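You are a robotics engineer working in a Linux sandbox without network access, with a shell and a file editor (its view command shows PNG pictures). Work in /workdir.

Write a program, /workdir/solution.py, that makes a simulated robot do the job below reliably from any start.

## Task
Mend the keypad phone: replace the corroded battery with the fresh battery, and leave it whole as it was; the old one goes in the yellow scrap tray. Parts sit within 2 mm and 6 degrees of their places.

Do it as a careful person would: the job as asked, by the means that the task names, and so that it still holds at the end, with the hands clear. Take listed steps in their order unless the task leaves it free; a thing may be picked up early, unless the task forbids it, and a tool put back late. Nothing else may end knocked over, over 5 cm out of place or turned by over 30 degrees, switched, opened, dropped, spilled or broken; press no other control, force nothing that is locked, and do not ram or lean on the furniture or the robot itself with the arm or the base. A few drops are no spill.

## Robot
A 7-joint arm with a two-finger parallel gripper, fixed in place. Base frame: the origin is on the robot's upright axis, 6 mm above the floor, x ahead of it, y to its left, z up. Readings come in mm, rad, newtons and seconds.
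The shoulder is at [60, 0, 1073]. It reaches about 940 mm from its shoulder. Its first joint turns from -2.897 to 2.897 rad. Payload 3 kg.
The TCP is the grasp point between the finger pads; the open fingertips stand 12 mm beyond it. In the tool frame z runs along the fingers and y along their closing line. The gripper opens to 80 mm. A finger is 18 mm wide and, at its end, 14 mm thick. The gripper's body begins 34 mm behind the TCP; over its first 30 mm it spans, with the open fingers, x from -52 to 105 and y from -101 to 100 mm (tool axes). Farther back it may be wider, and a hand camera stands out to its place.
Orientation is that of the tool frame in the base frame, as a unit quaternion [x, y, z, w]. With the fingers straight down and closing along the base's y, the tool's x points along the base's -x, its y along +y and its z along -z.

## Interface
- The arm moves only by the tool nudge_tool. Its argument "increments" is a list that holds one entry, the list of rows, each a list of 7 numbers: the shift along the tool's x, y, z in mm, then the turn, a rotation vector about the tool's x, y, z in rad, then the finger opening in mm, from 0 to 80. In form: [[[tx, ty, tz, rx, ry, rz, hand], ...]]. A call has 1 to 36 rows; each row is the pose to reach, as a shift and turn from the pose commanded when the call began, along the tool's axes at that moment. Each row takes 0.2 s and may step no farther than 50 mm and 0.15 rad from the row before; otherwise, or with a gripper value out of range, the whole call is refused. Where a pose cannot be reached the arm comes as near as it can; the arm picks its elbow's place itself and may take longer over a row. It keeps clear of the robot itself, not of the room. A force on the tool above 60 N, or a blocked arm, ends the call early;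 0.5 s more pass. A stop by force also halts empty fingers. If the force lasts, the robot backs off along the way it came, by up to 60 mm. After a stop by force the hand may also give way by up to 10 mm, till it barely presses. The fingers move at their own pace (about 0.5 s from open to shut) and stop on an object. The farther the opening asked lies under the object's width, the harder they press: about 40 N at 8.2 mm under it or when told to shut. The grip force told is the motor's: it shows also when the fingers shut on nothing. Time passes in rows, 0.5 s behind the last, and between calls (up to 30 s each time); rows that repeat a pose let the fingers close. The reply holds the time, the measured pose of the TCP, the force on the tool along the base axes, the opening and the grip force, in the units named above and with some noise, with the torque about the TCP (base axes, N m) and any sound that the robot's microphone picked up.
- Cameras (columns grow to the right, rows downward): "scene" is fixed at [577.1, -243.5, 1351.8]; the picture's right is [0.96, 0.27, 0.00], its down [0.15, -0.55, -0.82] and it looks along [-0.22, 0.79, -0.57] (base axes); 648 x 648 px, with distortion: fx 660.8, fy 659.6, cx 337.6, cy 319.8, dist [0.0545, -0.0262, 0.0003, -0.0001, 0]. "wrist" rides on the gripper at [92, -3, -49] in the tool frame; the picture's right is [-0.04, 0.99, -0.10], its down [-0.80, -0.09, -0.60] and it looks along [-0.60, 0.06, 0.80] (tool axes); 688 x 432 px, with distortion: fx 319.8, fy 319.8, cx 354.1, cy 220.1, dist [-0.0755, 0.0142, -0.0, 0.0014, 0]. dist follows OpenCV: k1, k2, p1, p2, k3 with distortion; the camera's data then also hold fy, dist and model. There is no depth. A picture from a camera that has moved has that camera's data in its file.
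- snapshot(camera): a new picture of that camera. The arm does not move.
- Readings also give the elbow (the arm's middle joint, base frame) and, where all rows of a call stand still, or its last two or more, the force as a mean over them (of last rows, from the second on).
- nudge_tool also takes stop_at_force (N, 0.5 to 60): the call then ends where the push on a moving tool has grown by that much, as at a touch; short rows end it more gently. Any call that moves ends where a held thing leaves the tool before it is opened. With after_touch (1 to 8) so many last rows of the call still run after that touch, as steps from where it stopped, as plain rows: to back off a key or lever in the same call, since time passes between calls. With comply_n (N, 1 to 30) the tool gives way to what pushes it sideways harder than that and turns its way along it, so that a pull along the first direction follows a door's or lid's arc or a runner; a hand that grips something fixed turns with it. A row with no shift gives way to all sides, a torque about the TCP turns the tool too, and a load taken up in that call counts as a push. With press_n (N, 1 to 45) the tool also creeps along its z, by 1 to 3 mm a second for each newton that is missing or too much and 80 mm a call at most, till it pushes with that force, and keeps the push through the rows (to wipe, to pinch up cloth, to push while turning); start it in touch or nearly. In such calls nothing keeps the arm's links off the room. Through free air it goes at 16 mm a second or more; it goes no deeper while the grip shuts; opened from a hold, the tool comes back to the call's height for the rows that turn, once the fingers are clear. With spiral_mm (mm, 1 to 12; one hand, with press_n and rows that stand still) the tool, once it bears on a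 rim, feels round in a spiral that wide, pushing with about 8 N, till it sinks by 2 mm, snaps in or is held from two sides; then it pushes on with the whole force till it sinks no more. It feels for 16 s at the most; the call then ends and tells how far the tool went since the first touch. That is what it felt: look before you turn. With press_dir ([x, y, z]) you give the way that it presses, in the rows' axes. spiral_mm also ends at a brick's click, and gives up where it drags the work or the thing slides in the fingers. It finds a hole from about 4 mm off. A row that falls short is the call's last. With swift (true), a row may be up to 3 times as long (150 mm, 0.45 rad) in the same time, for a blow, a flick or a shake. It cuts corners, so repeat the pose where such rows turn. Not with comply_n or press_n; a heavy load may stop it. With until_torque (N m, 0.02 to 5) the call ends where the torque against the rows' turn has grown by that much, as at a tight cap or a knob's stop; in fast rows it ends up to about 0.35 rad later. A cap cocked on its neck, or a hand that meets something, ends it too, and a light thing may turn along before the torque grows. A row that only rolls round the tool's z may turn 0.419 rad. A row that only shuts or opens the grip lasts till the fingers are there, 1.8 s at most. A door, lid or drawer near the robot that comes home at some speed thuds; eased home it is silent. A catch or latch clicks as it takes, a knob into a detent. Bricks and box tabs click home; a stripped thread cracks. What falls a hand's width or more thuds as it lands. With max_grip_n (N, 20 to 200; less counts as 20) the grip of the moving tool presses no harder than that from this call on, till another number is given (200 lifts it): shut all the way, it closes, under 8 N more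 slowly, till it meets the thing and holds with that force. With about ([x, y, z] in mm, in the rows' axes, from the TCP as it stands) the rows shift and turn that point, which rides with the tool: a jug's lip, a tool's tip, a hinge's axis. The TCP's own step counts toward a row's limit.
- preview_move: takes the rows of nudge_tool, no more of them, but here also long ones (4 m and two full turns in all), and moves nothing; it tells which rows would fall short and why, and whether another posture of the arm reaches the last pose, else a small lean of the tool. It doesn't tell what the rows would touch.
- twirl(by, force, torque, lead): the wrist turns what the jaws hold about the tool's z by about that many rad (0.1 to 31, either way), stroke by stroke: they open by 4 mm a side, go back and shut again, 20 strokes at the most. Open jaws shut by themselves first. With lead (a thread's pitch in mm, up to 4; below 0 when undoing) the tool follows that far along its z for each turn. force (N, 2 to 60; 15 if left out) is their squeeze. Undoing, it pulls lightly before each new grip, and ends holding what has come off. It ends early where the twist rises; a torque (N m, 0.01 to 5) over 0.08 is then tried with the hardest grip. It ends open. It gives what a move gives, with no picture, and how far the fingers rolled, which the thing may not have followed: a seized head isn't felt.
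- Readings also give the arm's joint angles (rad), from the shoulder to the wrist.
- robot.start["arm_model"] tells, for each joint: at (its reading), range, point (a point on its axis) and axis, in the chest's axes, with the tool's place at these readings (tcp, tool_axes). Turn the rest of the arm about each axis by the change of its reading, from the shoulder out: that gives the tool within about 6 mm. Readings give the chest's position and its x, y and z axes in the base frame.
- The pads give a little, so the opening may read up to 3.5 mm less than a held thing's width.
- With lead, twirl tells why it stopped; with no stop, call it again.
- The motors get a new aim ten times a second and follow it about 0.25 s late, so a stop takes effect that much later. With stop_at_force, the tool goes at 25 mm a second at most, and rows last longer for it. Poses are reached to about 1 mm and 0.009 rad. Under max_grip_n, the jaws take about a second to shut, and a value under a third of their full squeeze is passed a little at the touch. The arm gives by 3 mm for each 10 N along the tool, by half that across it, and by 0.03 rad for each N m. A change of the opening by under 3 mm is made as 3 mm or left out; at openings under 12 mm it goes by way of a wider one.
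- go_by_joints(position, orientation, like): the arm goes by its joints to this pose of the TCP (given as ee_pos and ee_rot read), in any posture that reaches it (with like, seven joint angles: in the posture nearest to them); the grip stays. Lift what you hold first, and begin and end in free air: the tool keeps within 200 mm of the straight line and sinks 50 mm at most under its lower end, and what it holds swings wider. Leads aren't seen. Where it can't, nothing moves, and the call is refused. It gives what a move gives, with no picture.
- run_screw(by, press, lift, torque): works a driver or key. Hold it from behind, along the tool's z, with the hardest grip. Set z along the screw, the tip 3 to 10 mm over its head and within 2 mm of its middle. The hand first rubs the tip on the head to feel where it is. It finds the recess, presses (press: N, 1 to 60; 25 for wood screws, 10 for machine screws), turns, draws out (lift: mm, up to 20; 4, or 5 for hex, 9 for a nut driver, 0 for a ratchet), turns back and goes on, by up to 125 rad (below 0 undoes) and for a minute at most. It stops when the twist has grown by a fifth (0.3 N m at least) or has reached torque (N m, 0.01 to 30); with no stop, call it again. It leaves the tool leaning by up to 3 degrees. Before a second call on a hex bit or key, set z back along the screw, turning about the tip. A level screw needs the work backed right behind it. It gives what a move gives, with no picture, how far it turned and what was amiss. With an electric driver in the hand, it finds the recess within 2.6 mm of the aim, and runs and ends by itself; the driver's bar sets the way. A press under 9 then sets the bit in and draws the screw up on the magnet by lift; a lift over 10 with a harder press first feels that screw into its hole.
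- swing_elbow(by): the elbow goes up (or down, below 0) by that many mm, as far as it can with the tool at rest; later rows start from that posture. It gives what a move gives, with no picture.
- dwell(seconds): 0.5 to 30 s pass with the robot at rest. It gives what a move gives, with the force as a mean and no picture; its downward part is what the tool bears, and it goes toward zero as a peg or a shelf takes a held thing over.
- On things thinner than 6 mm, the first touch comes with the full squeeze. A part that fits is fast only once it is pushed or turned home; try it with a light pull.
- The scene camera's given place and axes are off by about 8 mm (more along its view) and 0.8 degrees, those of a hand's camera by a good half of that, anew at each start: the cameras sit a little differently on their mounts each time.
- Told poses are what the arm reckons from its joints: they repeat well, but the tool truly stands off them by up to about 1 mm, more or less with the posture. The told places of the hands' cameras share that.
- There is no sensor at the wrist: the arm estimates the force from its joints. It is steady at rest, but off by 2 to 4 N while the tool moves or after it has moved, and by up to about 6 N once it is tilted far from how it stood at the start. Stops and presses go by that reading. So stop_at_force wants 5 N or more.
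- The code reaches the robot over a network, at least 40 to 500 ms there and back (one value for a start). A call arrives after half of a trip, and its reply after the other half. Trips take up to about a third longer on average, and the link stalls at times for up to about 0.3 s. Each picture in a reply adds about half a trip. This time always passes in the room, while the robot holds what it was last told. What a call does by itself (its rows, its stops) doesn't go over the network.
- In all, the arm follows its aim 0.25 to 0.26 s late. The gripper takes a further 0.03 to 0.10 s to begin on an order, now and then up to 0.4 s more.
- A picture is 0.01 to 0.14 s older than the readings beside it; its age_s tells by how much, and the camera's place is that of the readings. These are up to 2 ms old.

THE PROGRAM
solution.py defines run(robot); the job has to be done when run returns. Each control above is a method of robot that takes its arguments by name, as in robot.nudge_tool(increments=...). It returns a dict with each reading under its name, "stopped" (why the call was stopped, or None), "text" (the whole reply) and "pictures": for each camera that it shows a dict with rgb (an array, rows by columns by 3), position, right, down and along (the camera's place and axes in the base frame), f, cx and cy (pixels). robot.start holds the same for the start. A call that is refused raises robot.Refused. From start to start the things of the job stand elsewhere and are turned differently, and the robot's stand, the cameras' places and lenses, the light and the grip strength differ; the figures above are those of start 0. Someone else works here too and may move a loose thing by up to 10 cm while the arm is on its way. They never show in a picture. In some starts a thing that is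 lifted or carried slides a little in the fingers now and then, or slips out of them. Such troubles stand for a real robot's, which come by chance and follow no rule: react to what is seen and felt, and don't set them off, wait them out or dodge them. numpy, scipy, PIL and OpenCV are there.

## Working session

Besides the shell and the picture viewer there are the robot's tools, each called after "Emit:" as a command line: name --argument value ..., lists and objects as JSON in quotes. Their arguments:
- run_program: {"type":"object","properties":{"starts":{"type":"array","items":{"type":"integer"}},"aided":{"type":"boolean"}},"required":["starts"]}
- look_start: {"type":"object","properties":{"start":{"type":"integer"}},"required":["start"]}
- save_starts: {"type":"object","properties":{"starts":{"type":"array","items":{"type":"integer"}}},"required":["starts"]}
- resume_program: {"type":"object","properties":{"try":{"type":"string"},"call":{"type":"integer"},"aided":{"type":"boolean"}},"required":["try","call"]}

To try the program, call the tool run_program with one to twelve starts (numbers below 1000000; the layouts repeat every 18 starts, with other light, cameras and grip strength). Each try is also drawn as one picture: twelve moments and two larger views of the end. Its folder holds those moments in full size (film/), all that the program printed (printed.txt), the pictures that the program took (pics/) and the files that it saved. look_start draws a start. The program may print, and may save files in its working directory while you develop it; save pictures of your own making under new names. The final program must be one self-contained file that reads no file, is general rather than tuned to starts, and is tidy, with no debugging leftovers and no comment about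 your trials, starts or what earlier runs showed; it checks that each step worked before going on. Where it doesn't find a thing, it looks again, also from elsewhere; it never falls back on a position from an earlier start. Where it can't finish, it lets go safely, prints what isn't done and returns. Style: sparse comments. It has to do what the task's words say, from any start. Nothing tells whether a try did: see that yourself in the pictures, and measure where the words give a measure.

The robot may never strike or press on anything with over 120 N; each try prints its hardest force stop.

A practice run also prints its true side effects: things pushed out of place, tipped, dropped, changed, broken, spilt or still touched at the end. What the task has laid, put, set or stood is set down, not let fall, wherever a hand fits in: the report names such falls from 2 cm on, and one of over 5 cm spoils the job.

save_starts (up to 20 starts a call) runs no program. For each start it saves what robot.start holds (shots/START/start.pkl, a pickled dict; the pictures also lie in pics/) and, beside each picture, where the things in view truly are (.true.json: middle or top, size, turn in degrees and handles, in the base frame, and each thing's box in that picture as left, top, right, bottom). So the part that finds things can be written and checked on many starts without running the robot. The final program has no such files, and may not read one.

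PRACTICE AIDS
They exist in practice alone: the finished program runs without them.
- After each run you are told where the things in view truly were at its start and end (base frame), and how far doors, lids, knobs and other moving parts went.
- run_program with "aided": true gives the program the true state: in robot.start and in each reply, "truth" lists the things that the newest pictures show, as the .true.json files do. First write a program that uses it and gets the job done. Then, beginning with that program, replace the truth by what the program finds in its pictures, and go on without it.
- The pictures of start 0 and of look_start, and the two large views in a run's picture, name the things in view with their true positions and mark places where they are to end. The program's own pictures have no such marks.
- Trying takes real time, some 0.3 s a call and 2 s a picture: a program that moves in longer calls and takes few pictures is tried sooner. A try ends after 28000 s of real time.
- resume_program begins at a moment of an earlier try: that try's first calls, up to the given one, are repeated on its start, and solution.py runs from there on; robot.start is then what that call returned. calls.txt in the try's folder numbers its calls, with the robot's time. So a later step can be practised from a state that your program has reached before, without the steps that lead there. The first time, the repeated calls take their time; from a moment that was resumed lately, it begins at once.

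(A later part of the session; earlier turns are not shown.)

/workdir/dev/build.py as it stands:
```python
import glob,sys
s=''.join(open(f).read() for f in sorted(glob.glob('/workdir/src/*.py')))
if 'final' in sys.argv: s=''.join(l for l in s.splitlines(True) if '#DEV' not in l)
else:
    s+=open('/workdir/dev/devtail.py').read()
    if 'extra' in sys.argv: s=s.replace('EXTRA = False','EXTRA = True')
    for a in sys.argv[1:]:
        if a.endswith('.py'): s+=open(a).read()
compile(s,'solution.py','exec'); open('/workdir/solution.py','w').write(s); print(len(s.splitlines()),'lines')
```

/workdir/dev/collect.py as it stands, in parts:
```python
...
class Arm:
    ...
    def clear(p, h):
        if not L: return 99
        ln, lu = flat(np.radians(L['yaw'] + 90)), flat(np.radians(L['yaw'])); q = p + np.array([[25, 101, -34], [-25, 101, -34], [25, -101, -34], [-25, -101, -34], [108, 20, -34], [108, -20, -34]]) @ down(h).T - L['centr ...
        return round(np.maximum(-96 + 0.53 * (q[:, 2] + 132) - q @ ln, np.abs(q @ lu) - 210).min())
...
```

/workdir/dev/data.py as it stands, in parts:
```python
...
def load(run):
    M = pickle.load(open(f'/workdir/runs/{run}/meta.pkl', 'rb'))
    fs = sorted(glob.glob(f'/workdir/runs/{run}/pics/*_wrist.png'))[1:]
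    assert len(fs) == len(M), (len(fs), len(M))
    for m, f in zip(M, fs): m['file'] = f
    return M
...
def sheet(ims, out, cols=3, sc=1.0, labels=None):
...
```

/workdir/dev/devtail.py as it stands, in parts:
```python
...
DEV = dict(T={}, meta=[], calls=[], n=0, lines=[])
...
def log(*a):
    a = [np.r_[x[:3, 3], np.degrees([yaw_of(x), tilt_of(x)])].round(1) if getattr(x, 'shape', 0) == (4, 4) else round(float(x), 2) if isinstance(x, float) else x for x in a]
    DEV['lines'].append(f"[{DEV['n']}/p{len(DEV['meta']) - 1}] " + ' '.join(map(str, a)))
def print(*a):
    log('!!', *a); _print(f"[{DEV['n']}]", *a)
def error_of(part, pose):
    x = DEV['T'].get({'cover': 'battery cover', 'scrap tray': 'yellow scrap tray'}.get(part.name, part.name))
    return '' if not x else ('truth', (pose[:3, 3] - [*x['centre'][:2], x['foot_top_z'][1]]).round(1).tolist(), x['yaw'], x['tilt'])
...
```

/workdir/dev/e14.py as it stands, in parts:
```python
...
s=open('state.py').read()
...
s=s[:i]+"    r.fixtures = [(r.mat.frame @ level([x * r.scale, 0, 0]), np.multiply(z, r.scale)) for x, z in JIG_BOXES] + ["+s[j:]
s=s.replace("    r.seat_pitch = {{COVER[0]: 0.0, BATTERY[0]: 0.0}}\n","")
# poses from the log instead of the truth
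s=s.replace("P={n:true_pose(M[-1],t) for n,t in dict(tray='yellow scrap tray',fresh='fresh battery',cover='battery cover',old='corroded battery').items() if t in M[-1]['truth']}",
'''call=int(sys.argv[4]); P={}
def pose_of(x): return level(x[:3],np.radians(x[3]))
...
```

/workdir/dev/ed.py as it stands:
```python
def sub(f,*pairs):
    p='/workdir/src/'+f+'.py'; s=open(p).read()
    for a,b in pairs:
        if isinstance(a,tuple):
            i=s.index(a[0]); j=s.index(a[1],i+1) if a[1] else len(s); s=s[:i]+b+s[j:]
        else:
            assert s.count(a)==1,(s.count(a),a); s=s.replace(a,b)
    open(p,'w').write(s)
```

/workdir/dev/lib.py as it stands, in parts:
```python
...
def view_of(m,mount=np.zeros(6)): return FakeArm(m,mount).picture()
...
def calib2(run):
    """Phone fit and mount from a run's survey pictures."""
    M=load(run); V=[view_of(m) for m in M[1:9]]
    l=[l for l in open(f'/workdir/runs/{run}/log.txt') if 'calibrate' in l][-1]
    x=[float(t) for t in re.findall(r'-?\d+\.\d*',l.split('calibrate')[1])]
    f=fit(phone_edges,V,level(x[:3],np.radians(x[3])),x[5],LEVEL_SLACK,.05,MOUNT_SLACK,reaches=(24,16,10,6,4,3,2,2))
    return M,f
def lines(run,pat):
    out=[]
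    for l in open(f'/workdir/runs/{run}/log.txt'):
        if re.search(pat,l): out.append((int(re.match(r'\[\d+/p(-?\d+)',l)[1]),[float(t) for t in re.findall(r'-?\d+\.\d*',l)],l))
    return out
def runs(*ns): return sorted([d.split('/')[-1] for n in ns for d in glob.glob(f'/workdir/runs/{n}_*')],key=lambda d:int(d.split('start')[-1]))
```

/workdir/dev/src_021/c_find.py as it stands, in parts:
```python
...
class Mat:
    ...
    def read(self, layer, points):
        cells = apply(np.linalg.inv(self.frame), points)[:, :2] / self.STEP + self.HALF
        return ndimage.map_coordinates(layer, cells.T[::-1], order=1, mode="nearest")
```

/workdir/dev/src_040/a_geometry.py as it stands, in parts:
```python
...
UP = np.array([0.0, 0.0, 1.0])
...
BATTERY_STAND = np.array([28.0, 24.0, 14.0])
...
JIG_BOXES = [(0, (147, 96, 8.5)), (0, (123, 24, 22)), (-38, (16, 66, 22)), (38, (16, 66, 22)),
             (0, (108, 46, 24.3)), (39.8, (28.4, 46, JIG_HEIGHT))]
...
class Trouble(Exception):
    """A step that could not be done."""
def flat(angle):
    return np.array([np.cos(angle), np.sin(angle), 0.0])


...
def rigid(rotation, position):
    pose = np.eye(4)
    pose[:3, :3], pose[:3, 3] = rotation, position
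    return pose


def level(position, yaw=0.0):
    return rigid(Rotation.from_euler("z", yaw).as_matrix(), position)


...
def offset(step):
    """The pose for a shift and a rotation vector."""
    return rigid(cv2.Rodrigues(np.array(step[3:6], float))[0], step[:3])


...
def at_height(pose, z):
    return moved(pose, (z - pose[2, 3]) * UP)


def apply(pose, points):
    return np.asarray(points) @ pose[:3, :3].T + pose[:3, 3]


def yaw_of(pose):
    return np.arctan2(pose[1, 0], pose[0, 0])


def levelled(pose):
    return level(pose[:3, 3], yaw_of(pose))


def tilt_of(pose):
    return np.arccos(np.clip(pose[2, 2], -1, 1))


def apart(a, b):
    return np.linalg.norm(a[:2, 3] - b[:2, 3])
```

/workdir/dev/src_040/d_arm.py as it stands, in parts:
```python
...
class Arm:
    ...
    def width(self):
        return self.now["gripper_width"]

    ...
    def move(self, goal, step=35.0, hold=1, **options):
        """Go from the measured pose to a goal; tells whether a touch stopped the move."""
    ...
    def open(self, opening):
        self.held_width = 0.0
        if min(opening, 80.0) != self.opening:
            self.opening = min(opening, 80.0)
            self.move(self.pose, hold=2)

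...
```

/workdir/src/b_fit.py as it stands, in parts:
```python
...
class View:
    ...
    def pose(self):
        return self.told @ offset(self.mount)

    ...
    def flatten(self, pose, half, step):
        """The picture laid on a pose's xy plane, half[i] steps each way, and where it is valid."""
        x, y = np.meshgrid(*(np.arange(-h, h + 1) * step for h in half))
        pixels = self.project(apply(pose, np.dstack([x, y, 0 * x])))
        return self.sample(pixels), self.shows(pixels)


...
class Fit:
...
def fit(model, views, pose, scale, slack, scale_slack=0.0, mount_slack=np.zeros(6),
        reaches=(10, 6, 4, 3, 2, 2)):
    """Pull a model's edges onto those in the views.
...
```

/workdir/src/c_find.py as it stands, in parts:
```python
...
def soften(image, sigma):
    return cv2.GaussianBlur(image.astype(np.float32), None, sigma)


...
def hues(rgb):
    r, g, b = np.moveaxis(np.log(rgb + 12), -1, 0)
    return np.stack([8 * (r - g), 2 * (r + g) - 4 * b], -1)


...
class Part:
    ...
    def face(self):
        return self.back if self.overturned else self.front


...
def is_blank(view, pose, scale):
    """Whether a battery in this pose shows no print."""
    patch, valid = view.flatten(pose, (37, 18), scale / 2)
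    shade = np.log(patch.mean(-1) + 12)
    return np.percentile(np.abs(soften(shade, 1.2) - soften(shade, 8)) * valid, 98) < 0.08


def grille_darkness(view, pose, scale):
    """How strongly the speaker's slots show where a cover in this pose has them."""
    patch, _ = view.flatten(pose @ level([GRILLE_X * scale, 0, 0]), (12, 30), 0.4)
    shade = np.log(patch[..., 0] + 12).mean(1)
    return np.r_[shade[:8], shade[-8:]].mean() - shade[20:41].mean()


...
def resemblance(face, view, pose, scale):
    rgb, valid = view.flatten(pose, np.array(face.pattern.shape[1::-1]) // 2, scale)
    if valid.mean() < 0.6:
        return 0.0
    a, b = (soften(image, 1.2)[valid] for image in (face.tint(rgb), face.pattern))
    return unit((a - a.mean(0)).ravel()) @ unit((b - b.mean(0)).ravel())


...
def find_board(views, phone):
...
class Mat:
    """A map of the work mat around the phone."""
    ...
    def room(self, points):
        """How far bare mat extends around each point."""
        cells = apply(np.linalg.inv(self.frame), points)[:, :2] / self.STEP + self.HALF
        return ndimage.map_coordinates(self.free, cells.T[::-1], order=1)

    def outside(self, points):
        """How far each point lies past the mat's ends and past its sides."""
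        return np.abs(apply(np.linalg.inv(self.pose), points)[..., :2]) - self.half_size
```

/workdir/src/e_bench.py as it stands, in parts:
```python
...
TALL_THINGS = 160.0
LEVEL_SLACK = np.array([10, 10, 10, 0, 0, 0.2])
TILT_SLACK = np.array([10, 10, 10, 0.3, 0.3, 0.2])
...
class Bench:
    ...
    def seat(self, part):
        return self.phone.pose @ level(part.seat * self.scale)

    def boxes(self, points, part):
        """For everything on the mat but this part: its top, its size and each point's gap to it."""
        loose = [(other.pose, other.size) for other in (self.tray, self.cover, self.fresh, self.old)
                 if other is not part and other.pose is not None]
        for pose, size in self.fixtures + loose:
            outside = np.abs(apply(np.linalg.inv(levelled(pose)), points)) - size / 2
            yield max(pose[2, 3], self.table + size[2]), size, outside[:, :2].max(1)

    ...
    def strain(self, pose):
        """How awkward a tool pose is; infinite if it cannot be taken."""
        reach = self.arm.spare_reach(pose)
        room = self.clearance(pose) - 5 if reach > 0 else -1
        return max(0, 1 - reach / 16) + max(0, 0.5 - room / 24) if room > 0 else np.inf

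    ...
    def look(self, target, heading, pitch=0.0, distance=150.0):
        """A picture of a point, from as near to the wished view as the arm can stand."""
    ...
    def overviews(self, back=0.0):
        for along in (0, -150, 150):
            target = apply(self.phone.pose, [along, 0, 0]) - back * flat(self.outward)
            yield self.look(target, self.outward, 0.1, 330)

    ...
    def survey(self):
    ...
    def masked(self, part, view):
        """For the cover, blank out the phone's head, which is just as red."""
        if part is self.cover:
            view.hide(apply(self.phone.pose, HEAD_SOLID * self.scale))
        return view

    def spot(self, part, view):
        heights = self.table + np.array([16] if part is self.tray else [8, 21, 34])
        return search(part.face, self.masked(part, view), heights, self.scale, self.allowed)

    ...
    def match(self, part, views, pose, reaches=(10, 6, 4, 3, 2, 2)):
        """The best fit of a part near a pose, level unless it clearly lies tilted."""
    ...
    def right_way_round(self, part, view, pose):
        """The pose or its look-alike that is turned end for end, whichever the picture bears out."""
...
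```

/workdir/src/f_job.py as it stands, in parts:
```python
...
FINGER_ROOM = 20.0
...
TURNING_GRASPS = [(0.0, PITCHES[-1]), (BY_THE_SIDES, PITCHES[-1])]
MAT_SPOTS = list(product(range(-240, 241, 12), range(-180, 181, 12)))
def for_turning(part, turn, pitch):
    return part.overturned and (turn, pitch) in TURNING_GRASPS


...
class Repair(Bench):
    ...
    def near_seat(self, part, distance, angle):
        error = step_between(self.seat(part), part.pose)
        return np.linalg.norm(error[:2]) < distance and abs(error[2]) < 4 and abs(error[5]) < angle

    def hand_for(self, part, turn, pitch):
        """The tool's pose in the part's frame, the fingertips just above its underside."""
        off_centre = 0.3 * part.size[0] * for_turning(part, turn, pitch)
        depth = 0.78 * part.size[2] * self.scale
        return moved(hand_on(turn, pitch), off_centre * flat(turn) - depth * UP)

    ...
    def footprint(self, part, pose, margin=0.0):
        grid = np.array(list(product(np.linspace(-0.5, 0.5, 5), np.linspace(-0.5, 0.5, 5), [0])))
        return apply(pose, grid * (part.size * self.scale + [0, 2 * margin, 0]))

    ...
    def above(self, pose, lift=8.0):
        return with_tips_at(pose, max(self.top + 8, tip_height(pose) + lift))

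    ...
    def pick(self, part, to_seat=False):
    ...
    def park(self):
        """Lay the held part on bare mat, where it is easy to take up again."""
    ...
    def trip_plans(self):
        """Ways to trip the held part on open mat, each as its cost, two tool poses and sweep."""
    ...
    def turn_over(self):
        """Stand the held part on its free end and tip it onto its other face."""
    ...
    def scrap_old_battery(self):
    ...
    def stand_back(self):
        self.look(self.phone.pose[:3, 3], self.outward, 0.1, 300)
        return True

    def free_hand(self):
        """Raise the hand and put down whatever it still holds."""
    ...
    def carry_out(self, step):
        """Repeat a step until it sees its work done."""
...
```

```bash
cd /workdir/dev && cat > t_lean.py <<'EOF'
from lib import *
import lib,pickle,time; lib.VERBOSE=False
st=pickle.load(open('/workdir/shots/0/start.pkl','rb'))
class R: start=st
def bench(run):
    M,f=calib2(run); b=Repair(R); b.phone.pose,b.scale=f.pose,f.scale
    L=lines(run,'old in bay')
    if L:
        v=view_of(M[L[0][0]],f.mount); s=fit(top_edges,[v],b.seat(b.old),f.scale,LEVEL_SLACK/5); b.old.front.pattern=hues(v.flatten(s.pose,(25,15),f.scale)[0])
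    return M,f,b
if __name__=='__main__':
  tot=[];t0=time.time()
  for run,got in pickle.load(open('leaning.pkl','rb')):
    M,f,b=bench(run); out={}; seen=set()
    for k,n,tilt,c in got:
        key=(n,c,tuple(np.round(np.array(M[k]['pos'])/10)))
        if key in seen: continue
        seen.add(key)
        part={'corroded battery':b.old,'fresh battery':b.fresh,'battery cover':b.cover}[n]; part.overturned=tilt>90
        v=view_of(M[k],f.mount)
        r=max((b.match(part,[v],p) for p in b.spot(part,v)),key=lambda r:r.support,default=None)
        if r is None or r.support<0.35: s='none'; ok=0
        else:
            e=np.linalg.norm(apply(r.pose,[0,0,-part.size[2]/2])-c); t=np.degrees(tilt_of(r.pose)); s=f'{e:.0f}mm/{t:.0f}d/{r.support:.2f}'; ok=1+(e<8 and abs(t-min(tilt,180-tilt))<7) if e<40 else -1
        tot.append(ok); out.setdefault((n[:9],tilt),[]).append(s)
    for key in out: print(run[-4:],key,*out[key])
  print({k:tot.count(k) for k in (-1,0,1,2)},time.time()-t0)
EOF
python3 t_lean.py | cut -c1-250
```

```text
1001 ('fresh bat', 17) 7mm/20d/0.84 1mm/18d/0.86 1mm/17d/0.92
1001 ('fresh bat', 25) 0mm/25d/0.92 0mm/25d/0.89 0mm/24d/0.96 1mm/25d/0.77 97mm/0d/0.53
1002 ('corroded ', 11) 0mm/0d/0.94 1mm/8d/0.97 1mm/9d/0.94 1mm/11d/0.99 1mm/11d/0.99
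1004 ('battery c', 29) 4mm/21d/0.85 4mm/25d/0.86 5mm/27d/0.86
1004 ('battery c', 30) 3mm/29d/0.91 3mm/29d/0.92 3mm/29d/0.94
1004 ('battery c', 13) 2mm/13d/0.99 3mm/14d/0.98 2mm/13d/0.98
1004 ('battery c', 12) 3mm/13d/0.94 2mm/13d/0.98 2mm/12d/0.97
1005 ('battery c', 33) 3mm/0d/0.70 1mm/33d/0.92 1mm/33d/0.85
1005 ('battery c', 30) 2mm/30d/0.74 8mm/21d/0.66 5mm/27d/0.58 12mm/0d/0.58 7mm/10d/0.62 11mm/29d/0.56 2mm/30d/0.69 7mm/9d/0.59 15mm/30d/0.50 5mm/23d/0.73 10mm/0d/0.54 2mm/29d/0.86
1005 ('battery c', 12) 2mm/11d/0.99 1mm/12d/0.99 1mm/12d/0.98 2mm/14d/0.99 1mm/13d/0.99 1mm/13d/0.98 2mm/14d/0.96 1mm/13d/0.97 2mm/12d/0.96
1005 ('corroded ', 33) none 13mm/16d/0.62 none none none none
1006 ('corroded ', 27) 2mm/20d/0.94 2mm/22d/0.93 7mm/18d/0.70 3mm/11d/0.62
1007 ('fresh bat', 14) 1mm/11d/0.98 1mm/13d/0.97 0mm/14d/0.96 2mm/6d/0.83
1008 ('fresh bat', 163) 2mm/16d/0.77 1mm/16d/0.82 1mm/17d/0.74 1mm/16d/0.83 2mm/16d/0.82 2mm/17d/0.75
1010 ('battery c', 11) 1mm/13d/0.95 1mm/11d/0.99 1mm/10d/0.97 1mm/11d/0.96
1011 ('fresh bat', 13) 4mm/0d/0.93 2mm/12d/0.98 1mm/13d/0.91
1013 ('battery c', 30) 1mm/30d/0.73 4mm/0d/0.57 6mm/26d/0.73 5mm/0d/0.70 4mm/0d/0.57 6mm/24d/0.73 4mm/0d/0.61 12mm/0d/0.50 2mm/29d/0.81
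1013 ('battery c', 12) 2mm/12d/0.99 1mm/13d/0.99 2mm/13d/0.96 1mm/13d/0.99 1mm/12d/0.99 1mm/12d/0.97 1mm/13d/0.93 1mm/13d/0.99 1mm/12d/0.99
1014 ('fresh bat', 11) 1mm/11d/0.93 0mm/11d/0.89 1mm/11d/0.96 1mm/11d/0.95
1015 ('corroded ', 17) 1mm/14d/0.90 1mm/17d/0.93 3mm/0d/0.56 3mm/2d/0.50
1016 ('corroded ', 33) none none none none 12mm/11d/0.55 none none 14mm/16d/0.56 7mm/10d/0.46 none none 9mm/0d/0.50 6mm/6d/0.51
1017 ('battery c', 15) 1mm/17d/0.95 1mm/16d/0.99 1mm/15d/0.94
{-1: 1, 0: 13, 1: 28, 2: 76} 62.62905788421631
```

```bash
cd /workdir/dev && cat > e.py <<'EOF'
from ed import sub
sub('c_find',
('''def search(face, view, heights, scale, allowed):
    """Level poses at which the picture resembles a face, the best first."""
    found, half = [], 170
    for z in heights:
''','''def search(face, view, heights, scales, allowed):
    """Level poses at which the picture resembles a face, the best first.

    Each height may have its own scale for the face's length and width.
    """
    found, half = [], 170
    for z, scale in zip(heights, np.broadcast_to(scales, (len(heights), 2))):
'''),
('fx=scale / step, fy=scale / step','fx=scale[0] / step, fy=scale[1] / step'),
)
sub('e_bench',
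('''# Changes of heading''','''# Height over the table and foreshortening of a part that lies flat or leans on something.
LIES = np.array([[8, 1, 1], [21, 1, 1], [34, 1, 1], [18, 0.72, 1], [13, 1, 0.7]])
LEANS = [offset([0, 0, 0, *lean * flat(side)]) for lean in (0.3, 0.6) for side in QUARTERS]

# Changes of heading'''),
('TALL_THINGS = 160.0\n','TALL_THINGS = 160.0\nQUARTERS = np.arange(4) * np.pi / 2\n'),
(('    def spot(self','    def right_way_round'),'''    def spot(self, part, view):
        if part is self.tray:
            return search(part.face, view, [self.table + 16], self.scale, self.allowed)
        heights, scales = self.table + LIES[:, 0], self.scale * LIES[:, 1:]
        return search(part.face, self.masked(part, view), heights, scales, self.allowed)

    def wider_views(self, part):
        yield from self.overviews()
        if part.pose is not None:
            for turn in (-2, 0, 2):
                yield self.look(part.pose[:3, 3], self.outward + turn, 0.2, 210)
        yield from self.overviews(back=90)

    def guesses(self, part):
        if part.pose is not None:
            yield part.pose
        for view in self.wider_views(part):
            yield from self.spot(part, view)[:2]

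    def match(self, part, views, pose, reaches=(10, 6, 4, 3, 2, 2)):
        """The best fit of a part near a pose, level unless it clearly lies tilted."""
        def attempt(start, slack):
            result = fit(part.face.edges, views, start, self.scale, slack, reaches=reaches)
            likeness = max(resemblance(part.face, view, result.pose, self.scale) for view in views[-2:])
            result.support *= likeness if likeness > 0.65 else 0.0
            return result

        best = attempt(levelled(pose), LEVEL_SLACK)
        starts, to_beat = [best.pose, pose], best.support + 0.05
        if best.support < 0.8:
            starts += [levelled(pose) @ lean for lean in LEANS]
        for start in starts:
            tilted = attempt(start, TILT_SLACK)
            if tilt_of(tilted.pose) > 0.04 and tilted.support > to_beat:
                best, to_beat = tilted, tilted.support
        log('   match', part.name, len(views), best.pose, round(best.support, 2))  #DEV
        return best

'''),
)
sub('f_job',
('        quarters = np.arange(4) * np.pi / 2\n',''),
('product(quarters, slants','product(QUARTERS, slants'),
('product(quarters, (0','product(QUARTERS, (0'),
)
EOF
python3 e.py; python3 t_lean.py | cut -c1-250
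```

```text
1001 ('fresh bat', 17) 7mm/20d/0.85 1mm/18d/0.88 86mm/33d/0.52
1001 ('fresh bat', 25) 0mm/25d/0.93 0mm/26d/0.89 0mm/24d/0.96 1mm/25d/0.77 97mm/0d/0.53
1002 ('corroded ', 11) 0mm/0d/0.94 1mm/8d/0.97 2mm/10d/0.95 1mm/11d/0.99 1mm/11d/0.99
1004 ('battery c', 29) 4mm/21d/0.87 4mm/25d/0.86 5mm/27d/0.86
1004 ('battery c', 30) 3mm/29d/0.91 3mm/29d/0.92 3mm/29d/0.94
1004 ('battery c', 13) 2mm/13d/0.99 3mm/14d/0.98 2mm/13d/0.98
1004 ('battery c', 12) 3mm/13d/0.95 2mm/13d/0.98 2mm/12d/0.97
1005 ('battery c', 33) 2mm/33d/0.90 1mm/33d/0.92 1mm/33d/0.86
1005 ('battery c', 30) 2mm/30d/0.74 8mm/21d/0.66 5mm/27d/0.58 12mm/9d/0.65 10mm/21d/0.64 11mm/29d/0.57 2mm/30d/0.70 7mm/9d/0.59 10mm/30d/0.57 2mm/30d/0.92 1mm/29d/0.93 2mm/29d/0.86
1005 ('battery c', 12) 2mm/11d/0.99 1mm/12d/0.99 1mm/12d/0.98 2mm/14d/0.99 1mm/13d/0.99 1mm/13d/0.98 2mm/14d/0.96 1mm/13d/0.97 2mm/12d/0.97
1005 ('corroded ', 33) 1mm/34d/0.92 2mm/36d/0.93 1mm/35d/0.91 none 1mm/35d/0.92 none
1006 ('corroded ', 27) 2mm/23d/0.95 2mm/28d/0.99 7mm/18d/0.70 2mm/27d/0.97
1007 ('fresh bat', 14) 1mm/11d/0.98 1mm/13d/0.97 0mm/13d/0.96 2mm/6d/0.84
1008 ('fresh bat', 163) 2mm/16d/0.77 2mm/16d/0.82 1mm/17d/0.74 2mm/18d/0.83 2mm/17d/0.82 1mm/17d/0.75
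1010 ('battery c', 11) 1mm/13d/0.95 1mm/11d/0.99 1mm/10d/0.97 1mm/11d/0.96
1011 ('fresh bat', 13) 4mm/0d/0.93 2mm/12d/0.98 1mm/13d/0.91
1013 ('battery c', 30) 4mm/22d/0.84 4mm/8d/0.59 6mm/26d/0.74 6mm/18d/0.79 4mm/0d/0.57 6mm/25d/0.80 0mm/30d/0.84 1mm/29d/0.85 2mm/29d/0.81
1013 ('battery c', 12) 2mm/12d/0.99 1mm/13d/0.99 2mm/13d/0.96 1mm/13d/0.99 1mm/12d/0.99 1mm/12d/0.98 1mm/13d/0.94 1mm/13d/0.99 1mm/13d/0.99
1014 ('fresh bat', 11) 1mm/11d/0.93 0mm/11d/0.89 55mm/0d/0.45 4mm/0d/0.43
1015 ('corroded ', 17) 1mm/16d/0.94 1mm/17d/0.93 2mm/12d/0.91 1mm/16d/0.81
1016 ('corroded ', 33) 2mm/33d/0.86 1mm/33d/0.92 6mm/35d/0.85 8mm/25d/0.55 1mm/33d/0.96 0mm/30d/0.93 9mm/28d/0.75 1mm/33d/0.93 0mm/31d/0.93 1mm/34d/0.92 4mm/29d/0.71 1mm/33d/0.95 0mm/30d/0.94
1017 ('battery c', 15) 1mm/17d/0.95 1mm/16d/0.99 1mm/15d/0.94
{-1: 3, 0: 2, 1: 18, 2: 95} 128.43861603736877
```

```bash
cd /workdir/dev && cat > e.py <<'EOF'
from ed import sub
sub('c_find',
(('def search(','        centre = view.on_plane'),'''def search(face, view, heights, scale, allowed, squeeze=(1, 1)):
    """Level poses at which the picture resembles a face, the best first."""
    found, half = [], 170
    for z in heights:
'''),
('''        pattern = cv2.resize(soften(face.pattern, 1.2), None, fx=scale[0] / step, fy=scale[1] / step)
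''','''        fx, fy = np.multiply(squeeze, scale / step)
        pattern = cv2.resize(soften(face.pattern, 1.2), None, fx=fx, fy=fy)
'''),
)
sub('e_bench',
(('# Height over the table','LEANS ='),''),
('0.007])\n\nLEANS','0.007])\nLEANS'),
(('    def spot(self','    def wider_views'),'''    def spot(self, part, view):
        """Where a picture may show a part, first lying flat, then foreshortened by leaning."""
        view = self.masked(part, view)
        heights = self.table + np.array([16] if part is self.tray else [8, 21, 34])
        yield from search(part.face, view, heights, self.scale, self.allowed)
        if part is not self.tray:
            for squeeze in ((0.72, 1), (1, 0.7)):
                yield from search(part.face, view, [self.table + 16], self.scale, self.allowed, squeeze)[:1]

'''),
('yield from self.spot(part, view)[:2]','yield from islice(self.spot(part, view), 2)'),
(('    def measure(self',None),'''    def rough_pose(self, part, view):
        best, support = None, 0.35
        for pose in self.spot(part, view):
            result = self.match(part, [view], pose)
            if result.support > support and self.credible(part, view, result.pose):
                best, support = result.pose, result.support
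            if support > 0.85:
                break
        return best

    def credible(self, part, view, pose):
        """A battery must show the face that is sought, and not be the other battery."""
        if part is self.cover:
            return True
        other = self.fresh if part is self.old else self.old
        taken = part.overturned and other.overturned and apart(pose, other.pose) < 25
        return is_blank(view, pose, self.scale) == part.overturned and not taken

    def measure(self, part, guess):
        heading = self.arm.heading(self.arm.pose)
        if part is self.tray:
            return next(self.spot(part, self.look(guess[:3, 3], heading, 0.3, 240)), None)
        views = [self.look(guess[:3, 3], heading, 0.35, 190)]
        pose = self.rough_pose(part, views[0])
        if pose is None:
            return None
        pose = self.right_way_round(part, views[0], pose)
        for pitch in (0.5, 0.0):
            views.append(self.masked(part, self.look(pose[:3, 3], yaw_of(pose) + np.pi, pitch, 135)))
        pose = self.match(part, views, pose, (20, 14, 9, 6, 4, 3)).pose
        fine = self.match(part, views, self.right_way_round(part, views[1], pose))
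        if part is self.cover:
            part.overturned = max(grille_darkness(view, fine.pose, self.scale) for view in views) < 0.08
        return fine.pose if fine.support > 0.55 and self.credible(part, views[1], fine.pose) else None

    def locate(self, part):
        """Measure where a part lies, looking further afield and then for its other face if need be."""
        for _ in range(2):
            for guess in self.guesses(part):
                pose = self.measure(part, guess)
                if pose is not None:
                    log('located', part.name, pose, error_of(part, pose), 'OVERTURNED' * int(part.overturned))  #DEV
                    part.pose = pose
                    return pose
            part.overturned = part.back is not None and not part.overturned
        raise Trouble(f"the {part.name} is nowhere to be seen")


'''),
)
sub('a_geometry',('combinations, product','combinations, islice, product'))
sub('f_job',
('''            if part.overturned:
                return total''','''            if part.overturned and to_seat:
                return total'''),
('''        arm.move(self.above(arm.pose, lift=30), step=12)
''','''        part.overturned = False
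        arm.move(self.above(arm.pose, lift=30), step=12)
'''),
('''        if part is self.cover and self.near_seat(part, 1.1, 0.025) and''','''        if part is self.cover and self.near_seat(part, 1.1, 0.025) and'''),
('''        return np.linalg.norm(error[:2]) < distance and abs(error[2]) < 4 and abs(error[5]) < angle
''','''        close = np.linalg.norm(error[:2]) < distance and abs(error[2]) < 4 and abs(error[5]) < angle
        return close and not part.overturned
'''),
)
EOF
python3 e.py; python3 - <<'EOF'
s=open('t_lean.py').read()
s=s.replace("r=max((b.match(part,[v],p) for p in b.spot(part,v)),key=lambda r:r.support,default=None)","r=b.rough_pose(part,v); r=None if r is None else Fit(r,1,0,1)")
s=s.replace("/{r.support:.2f}","")
open('t_lean.py','w').write(s)
EOF
python3 t_lean.py | cut -c1-250
```

```text
1001 ('fresh bat', 17) 7mm/20d 1mm/18d 1mm/17d
1001 ('fresh bat', 25) 0mm/25d 0mm/26d 0mm/24d 1mm/25d 97mm/0d
1002 ('corroded ', 11) 0mm/0d 1mm/8d 2mm/10d 1mm/11d 1mm/11d
1004 ('battery c', 29) 4mm/21d 4mm/25d 5mm/27d
1004 ('battery c', 30) 3mm/29d 3mm/29d 3mm/29d
1004 ('battery c', 13) 2mm/13d 3mm/14d 2mm/13d
1004 ('battery c', 12) 3mm/13d 2mm/13d 2mm/12d
1005 ('battery c', 33) 2mm/33d 1mm/33d 1mm/33d
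1005 ('battery c', 30) 2mm/30d 1mm/29d 5mm/27d 1mm/30d 1mm/29d 11mm/29d 2mm/30d 1mm/29d 10mm/30d 2mm/30d 1mm/29d 2mm/29d
1005 ('battery c', 12) 2mm/11d 1mm/12d 1mm/12d 2mm/14d 1mm/13d 1mm/12d 2mm/14d 1mm/13d 2mm/12d
1005 ('corroded ', 33) 1mm/34d 2mm/36d 1mm/35d none 1mm/35d none
1006 ('corroded ', 27) 2mm/23d 2mm/28d 7mm/18d 2mm/27d
1007 ('fresh bat', 14) 1mm/11d 1mm/13d 0mm/13d 2mm/6d
1008 ('fresh bat', 163) 2mm/16d 1mm/17d 1mm/17d 2mm/18d 2mm/17d 1mm/17d
1010 ('battery c', 11) 1mm/13d 1mm/11d 1mm/10d 1mm/11d
1011 ('fresh bat', 13) 4mm/0d 2mm/12d 1mm/13d
1013 ('battery c', 30) 4mm/22d 4mm/20d 6mm/26d 6mm/17d 4mm/11d 6mm/25d 0mm/30d 1mm/29d 2mm/30d
1013 ('battery c', 12) 2mm/12d 1mm/13d 2mm/13d 1mm/13d 1mm/12d 1mm/12d 1mm/13d 1mm/13d 1mm/13d
1014 ('fresh bat', 11) 1mm/11d 0mm/11d 1mm/11d 1mm/11d
1015 ('corroded ', 17) 1mm/16d 1mm/17d 2mm/12d 1mm/16d
1016 ('corroded ', 33) 2mm/33d 1mm/33d 4mm/30d 7mm/18d 1mm/33d 0mm/30d 9mm/28d 1mm/33d 0mm/31d 2mm/34d 4mm/29d 1mm/33d 0mm/30d
1017 ('battery c', 15) 1mm/17d 1mm/16d 1mm/15d
{-1: 1, 0: 2, 1: 13, 2: 102} 86.18446326255798
```

```bash
cd /workdir/dev && cat > e.py <<'EOF'
from ed import sub
sub('e_bench',
('taken = part.overturned and other.overturned and apart(pose, other.pose) < 25','taken = other.pose is not None and apart(pose, other.pose) < 15'),
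)
EOF
python3 e.py; cat > t_park.py <<'EOF'
from t_lean import *
def full(run):
    M,f,b=bench(run); V=[view_of(m,f.mount) for m in M[1:9]]
    b.board=find_board(V,f.pose[:3,3]); b.mat=Mat(V[:3],at_height(f.pose,b.table))
    for part in (b.tray,b.fresh):
        S=[(resemblance(part.face,v,p,b.scale),p) for v in V[:3] for p in search(part.face,v,[b.table+18],b.scale,b.allowed)]
        part.pose=max(S,key=lambda e:e[0])[1]
    b.fixtures=[(b.mat.frame@level([x*b.scale,0,0]),np.multiply(z,b.scale)) for x,z in JIG_BOXES]+[(at_height(b.fresh.pose,b.table),BATTERY_STAND)]
    b.old.pose=b.tray.pose; b.arm.now=dict(ee_pos=M[9]['pos'],ee_rot=M[9]['quat'])
    return M,f,b
if __name__=='__main__':
  ims=[]
  for run in runs('040'):
    M,f,b=full(run); im=np.dstack([(b.mat.free>0)*80]*3).astype(np.uint8); cnt=[]
    for part,ch in ((b.cover,0),(b.fresh,1)):
        part.overturned=True; n=0
        R=[b.hand_for(part,*g) for g in TURNING_GRASPS]
        for (x,y),turn in product(MAT_SPOTS,np.arange(-3,4)/2):
            pose=at_height(b.seat(part)@level([x,y,0],turn),b.table+part.size[2])
            if b.mat.room(pose[None,:3,3])[0]>20 and min(b.strain(pose@r) for r in R)<9 and b.room(b.footprint(part,pose,FINGER_ROOM),part).min()>6:
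                c=(apply(np.linalg.inv(b.mat.frame),pose[:3,3])[:2]/3+b.mat.HALF).astype(int); im[c[1]-1:c[1]+2,c[0]-1:c[0]+2,ch]=255; n+=1
        b.held=part; b.grip=np.linalg.inv(R[0]); pl=[p[0] for p in b.trip_plans() if p[0]<20]
        cnt.append((n,len(pl)))
    print(run,cnt); ims.append(im)
  sheet(ims,'/workdir/pics/m.png',4,1.2)
EOF
time python3 t_park.py
```

```text
040_start54 [(67, 201), (147, 134)]
040_start55 [(190, 372), (324, 212)]
040_start56 [(0, 124), (61, 94)]
040_start57 [(0, 54), (13, 18)]
040_start58 [(0, 164), (64, 95)]
040_start59 [(1, 126), (52, 100)]
040_start60 [(67, 145), (124, 112)]
040_start61 [(7, 205), (59, 182)]
040_start62 [(16, 161), (142, 116)]
040_start63 [(19, 129), (68, 105)]
040_start64 [(2, 147), (78, 111)]
040_start65 [(18, 92), (41, 84)]
real	1m49.816s
user	1m53.052s
sys	0m1.339s
```

View /workdir/pics/m.png

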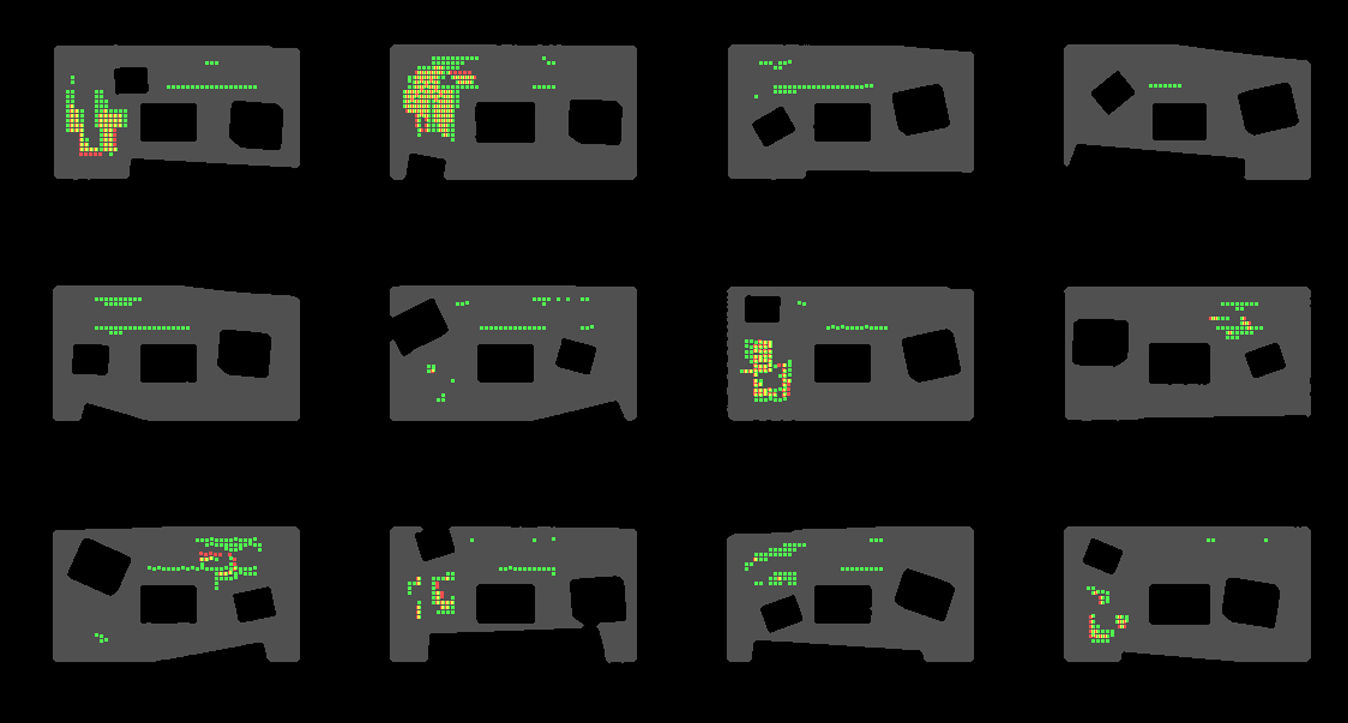

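```bash
cd /workdir/dev && cat > e.py <<'EOF'
from ed import sub
sub('e_bench',
(('    def room(self','    def ground'),'''    def gap(self, points, part):
        return np.min([gaps for *_, gaps in self.boxes(points, part)], axis=0)

    def room(self, points, part):
        return np.minimum(self.mat.room(points), self.gap(points, part))

'''),
('''            floor[self.mat.room(points) > 15] = self.table + 8
            floor[self.mat.outside(points)[:, 0] > 50] = self.table + TALL_THINGS
''','''            past_end, past_side = self.mat.outside(points).T
            border = (past_side > -20) & (points[:, 2] < self.table + 40)
            if border.any():
                border &= self.gap(points, None) > 25
            floor[border | (self.mat.room(points) > 15)] = self.table + 8
            floor[past_end > 50] = self.table + TALL_THINGS
'''),
)
sub('a_geometry',
('''    return rigid(Rotation.from_euler("z", yaw).as_matrix(), position)''','''    return rigid(np.transpose([flat(yaw), flat(yaw + np.pi / 2), UP]), position)'''))
sub('f_job',
('''             (repair.close_phone, "closing the phone")]''','''             (repair.close_phone, "closing the phone"),
             (repair.scrap_old_battery, "checking the scrap tray")]'''))
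EOF
python3 e.py; time python3 t_park.py; cat > fliptest.py <<'EOF'

def _run(robot):
    r = Repair(robot); r.survey(); r.carry_out(r.take_off_cover)
    def flip(part):
        for _ in range(5):
            try:
                r.locate(part)
                if part.overturned: break
                back, part.back, part.overturned = part.back, part.front, True
                try:
                    if for_turning(part, *r.pick(part, to_seat=True)): r.turn_over(); break
                    r.park()
                finally: part.back, part.overturned = back, False
            except Trouble as t: print('setup', t); r.free_hand()
        r.used_spots.clear(); log('FLIPPED', part.name)
    r.drop_in_tray = r.park; r.scrap_old_battery(); del r.drop_in_tray
    for part, step in ((r.old, r.scrap_old_battery), (r.fresh, r.fit_fresh_battery), (r.cover, r.close_phone)):
        flip(part); print(step.__name__, r.carry_out(step))
    r.stand_back()
EOF
python3 build.py fliptest.py
```

```text
040_start54 [(334, 201), (604, 231)]
040_start55 [(731, 372), (1211, 418)]
040_start56 [(359, 124), (745, 150)]
040_start57 [(199, 54), (434, 71)]
040_start58 [(323, 164), (736, 154)]
040_start59 [(273, 126), (661, 171)]
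040_start60 [(335, 145), (644, 209)]
040_start61 [(329, 205), (609, 308)]
040_start62 [(327, 161), (670, 226)]
040_start63 [(214, 129), (508, 198)]
040_start64 [(297, 147), (713, 195)]
040_start65 [(215, 92), (525, 140)]
1653 lines
real	2m12.721s
user	2m16.025s
sys	0m1.341s
```

Emit:
run_program --starts '[1026,1027,1028,1029]' --aided true

```text
start 1026: the program ran to its end; ended at 935 s after 490 calls; force stops 0; side effects: none; picture: runs/042_start1026/film.png
truly, at the start (base frame, mm): fresh battery middle [299.0, 505.0, 753.0], turned -53.0 degrees; red keypad phone middle [436.0, 491.0, 758.0], turned -52.0 degrees; battery cover middle [427.0, 502.0, 762.0], turned -52.0 degrees; scrap top [570.0, 325.0, 738.0], turned -47.0 degrees; yellow scrap tray middle [570.0, 325.0, 747.0], turned -47.0 degrees; battery rest middle [300.0, 500.0, 742.0], turned -54.0 degrees; leaflet middle [662.0, 529.0, 867.0], turned -48.0 degrees; eye cup middle [557.0, 110.0, 744.0], turned -101.0 degrees; optical head middle [724.0, 149.0, 805.0], turned -93.0 degrees
truly, at the end (base frame, mm): red keypad phone middle [436.0, 491.0, 758.0], turned -52.0 degrees; battery cover middle [427.0, 502.0, 762.0], turned -52.0 degrees; corroded battery middle [573.0, 327.0, 741.0], turned 160.0 degrees; scrap top [570.0, 325.0, 738.0], turned -47.0 degrees; battery rest middle [300.0, 500.0, 742.0], turned -54.0 degrees; leaflet middle [662.0, 529.0, 867.0], turned -48.0 degrees; yellow scrap tray middle [570.0, 325.0, 747.0], turned -47.0 degrees
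[128] scrap_old_battery True
[376] fit_fresh_battery True
[488] close_phone True
calls 490 pics 137 cpu 90

start 1027: the program ran to its end; ended at 650 s after 433 calls; force stops 0; side effects: none; picture: runs/042_start1027/film.png
truly, at the start (base frame, mm): fresh battery middle [201.0, 851.0, 754.0], turned -42.0 degrees; red keypad phone middle [277.0, 631.0, 762.0], turned -39.0 degrees; battery cover middle [265.0, 641.0, 766.0], turned -39.0 degrees; scrap top [443.0, 489.0, 741.0], turned -37.0 degrees; yellow scrap tray middle [443.0, 489.0, 749.0], turned -37.0 degrees; eye cup middle [499.0, 317.0, 745.0], turned -52.0 degrees
truly, at the end (base frame, mm): red keypad phone middle [277.0, 631.0, 762.0], turned -39.0 degrees; battery cover middle [265.0, 641.0, 766.0], turned -39.0 degrees; corroded battery middle [441.0, 489.0, 743.0], turned 20.0 degrees; scrap top [443.0, 489.0, 741.0], turned -37.0 degrees; yellow scrap tray middle [443.0, 489.0, 749.0], turned -37.0 degrees; battery rest middle [199.0, 849.0, 744.0], turned -29.0 degrees; leaflet middle [488.0, 848.0, 869.0], turned -35.0 degrees; eye cup middle [499.0, 317.0, 745.0], turned -52.0 degrees
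[169] scrap_old_battery True
[264] fit_fresh_battery True
[431] close_phone True
calls 433 pics 84 cpu 41

start 1028: the program ran to its end; ended at 1191 s after 639 calls; force stops 0; side effects: none; picture: runs/042_start1028/film.png
truly, at the start (base frame, mm): fresh battery middle [839.0, -310.0, 754.0], turned 157.0 degrees; red keypad phone middle [696.0, -407.0, 760.0], turned -141.0 degrees; battery cover middle [707.0, -398.0, 764.0], turned -141.0 degrees; scrap top [527.0, -501.0, 740.0], turned -152.0 degrees
truly, at the end (base frame, mm): red keypad phone middle [696.0, -407.0, 760.0], turned -141.0 degrees; battery cover middle [707.0, -398.0, 764.0], turned -141.0 degrees; corroded battery middle [528.0, -499.0, 742.0], turned -150.0 degrees; scrap top [527.0, -501.0, 740.0], turned -152.0 degrees; yellow scrap tray middle [527.0, -501.0, 748.0], turned -152.0 degrees; battery rest middle [837.0, -309.0, 744.0], turned -170.0 degrees; leaflet middle [746.0, -653.0, 869.0], turned -140.0 degrees
[92] setup the part slipped out of the fingers
[106] setup the corroded battery lay awkwardly and had to be pushed aside
[245] scrap_old_battery True
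[448] Trouble: the part slipped out of the fingers.
[497] fit_fresh_battery True
[637] close_phone True
calls 639 pics 184 cpu 151

start 1029: the program ran to its end; ended at 1091 s after 638 calls; force stops 0; side effects: none; picture: runs/042_start1029/film.png
truly, at the start (base frame, mm): fresh battery middle [53.0, 694.0, 763.0], turned 100.0 degrees; red keypad phone middle [217.0, 635.0, 770.0], turned -44.0 degrees; battery cover middle [207.0, 644.0, 773.0], turned -44.0 degrees; scrap top [348.0, 461.0, 750.0], turned -57.0 degrees; battery rest middle [50.0, 699.0, 753.0], turned -83.0 degrees; yellow scrap tray middle [348.0, 461.0, 759.0], turned -57.0 degrees; leaflet middle [297.0, 795.0, 879.0], turned -39.0 degrees
truly, at the end (base frame, mm): red keypad phone middle [217.0, 635.0, 770.0], turned -44.0 degrees; battery cover middle [207.0, 644.0, 773.0], turned -44.0 degrees; corroded battery middle [348.0, 458.0, 753.0], turned 31.0 degrees; scrap top [348.0, 460.0, 750.0], turned -57.0 degrees; battery rest middle [50.0, 699.0, 753.0], turned -83.0 degrees; leaflet middle [297.0, 795.0, 879.0], turned -39.0 degrees; yellow scrap tray middle [348.0, 460.0, 759.0], turned -57.0 degrees
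[181] Trouble: the corroded battery has moved.
[217] scrap_old_battery True
[441] Trouble: a finger finds no room beside the fresh battery.
[453] Trouble: a finger finds no room beside the fresh battery.
[467] Trouble: the fresh battery lay awkwardly and had to be pushed aside.
[517] fit_fresh_battery True
[636] close_phone True
calls 638 pics 189 cpu 150
```

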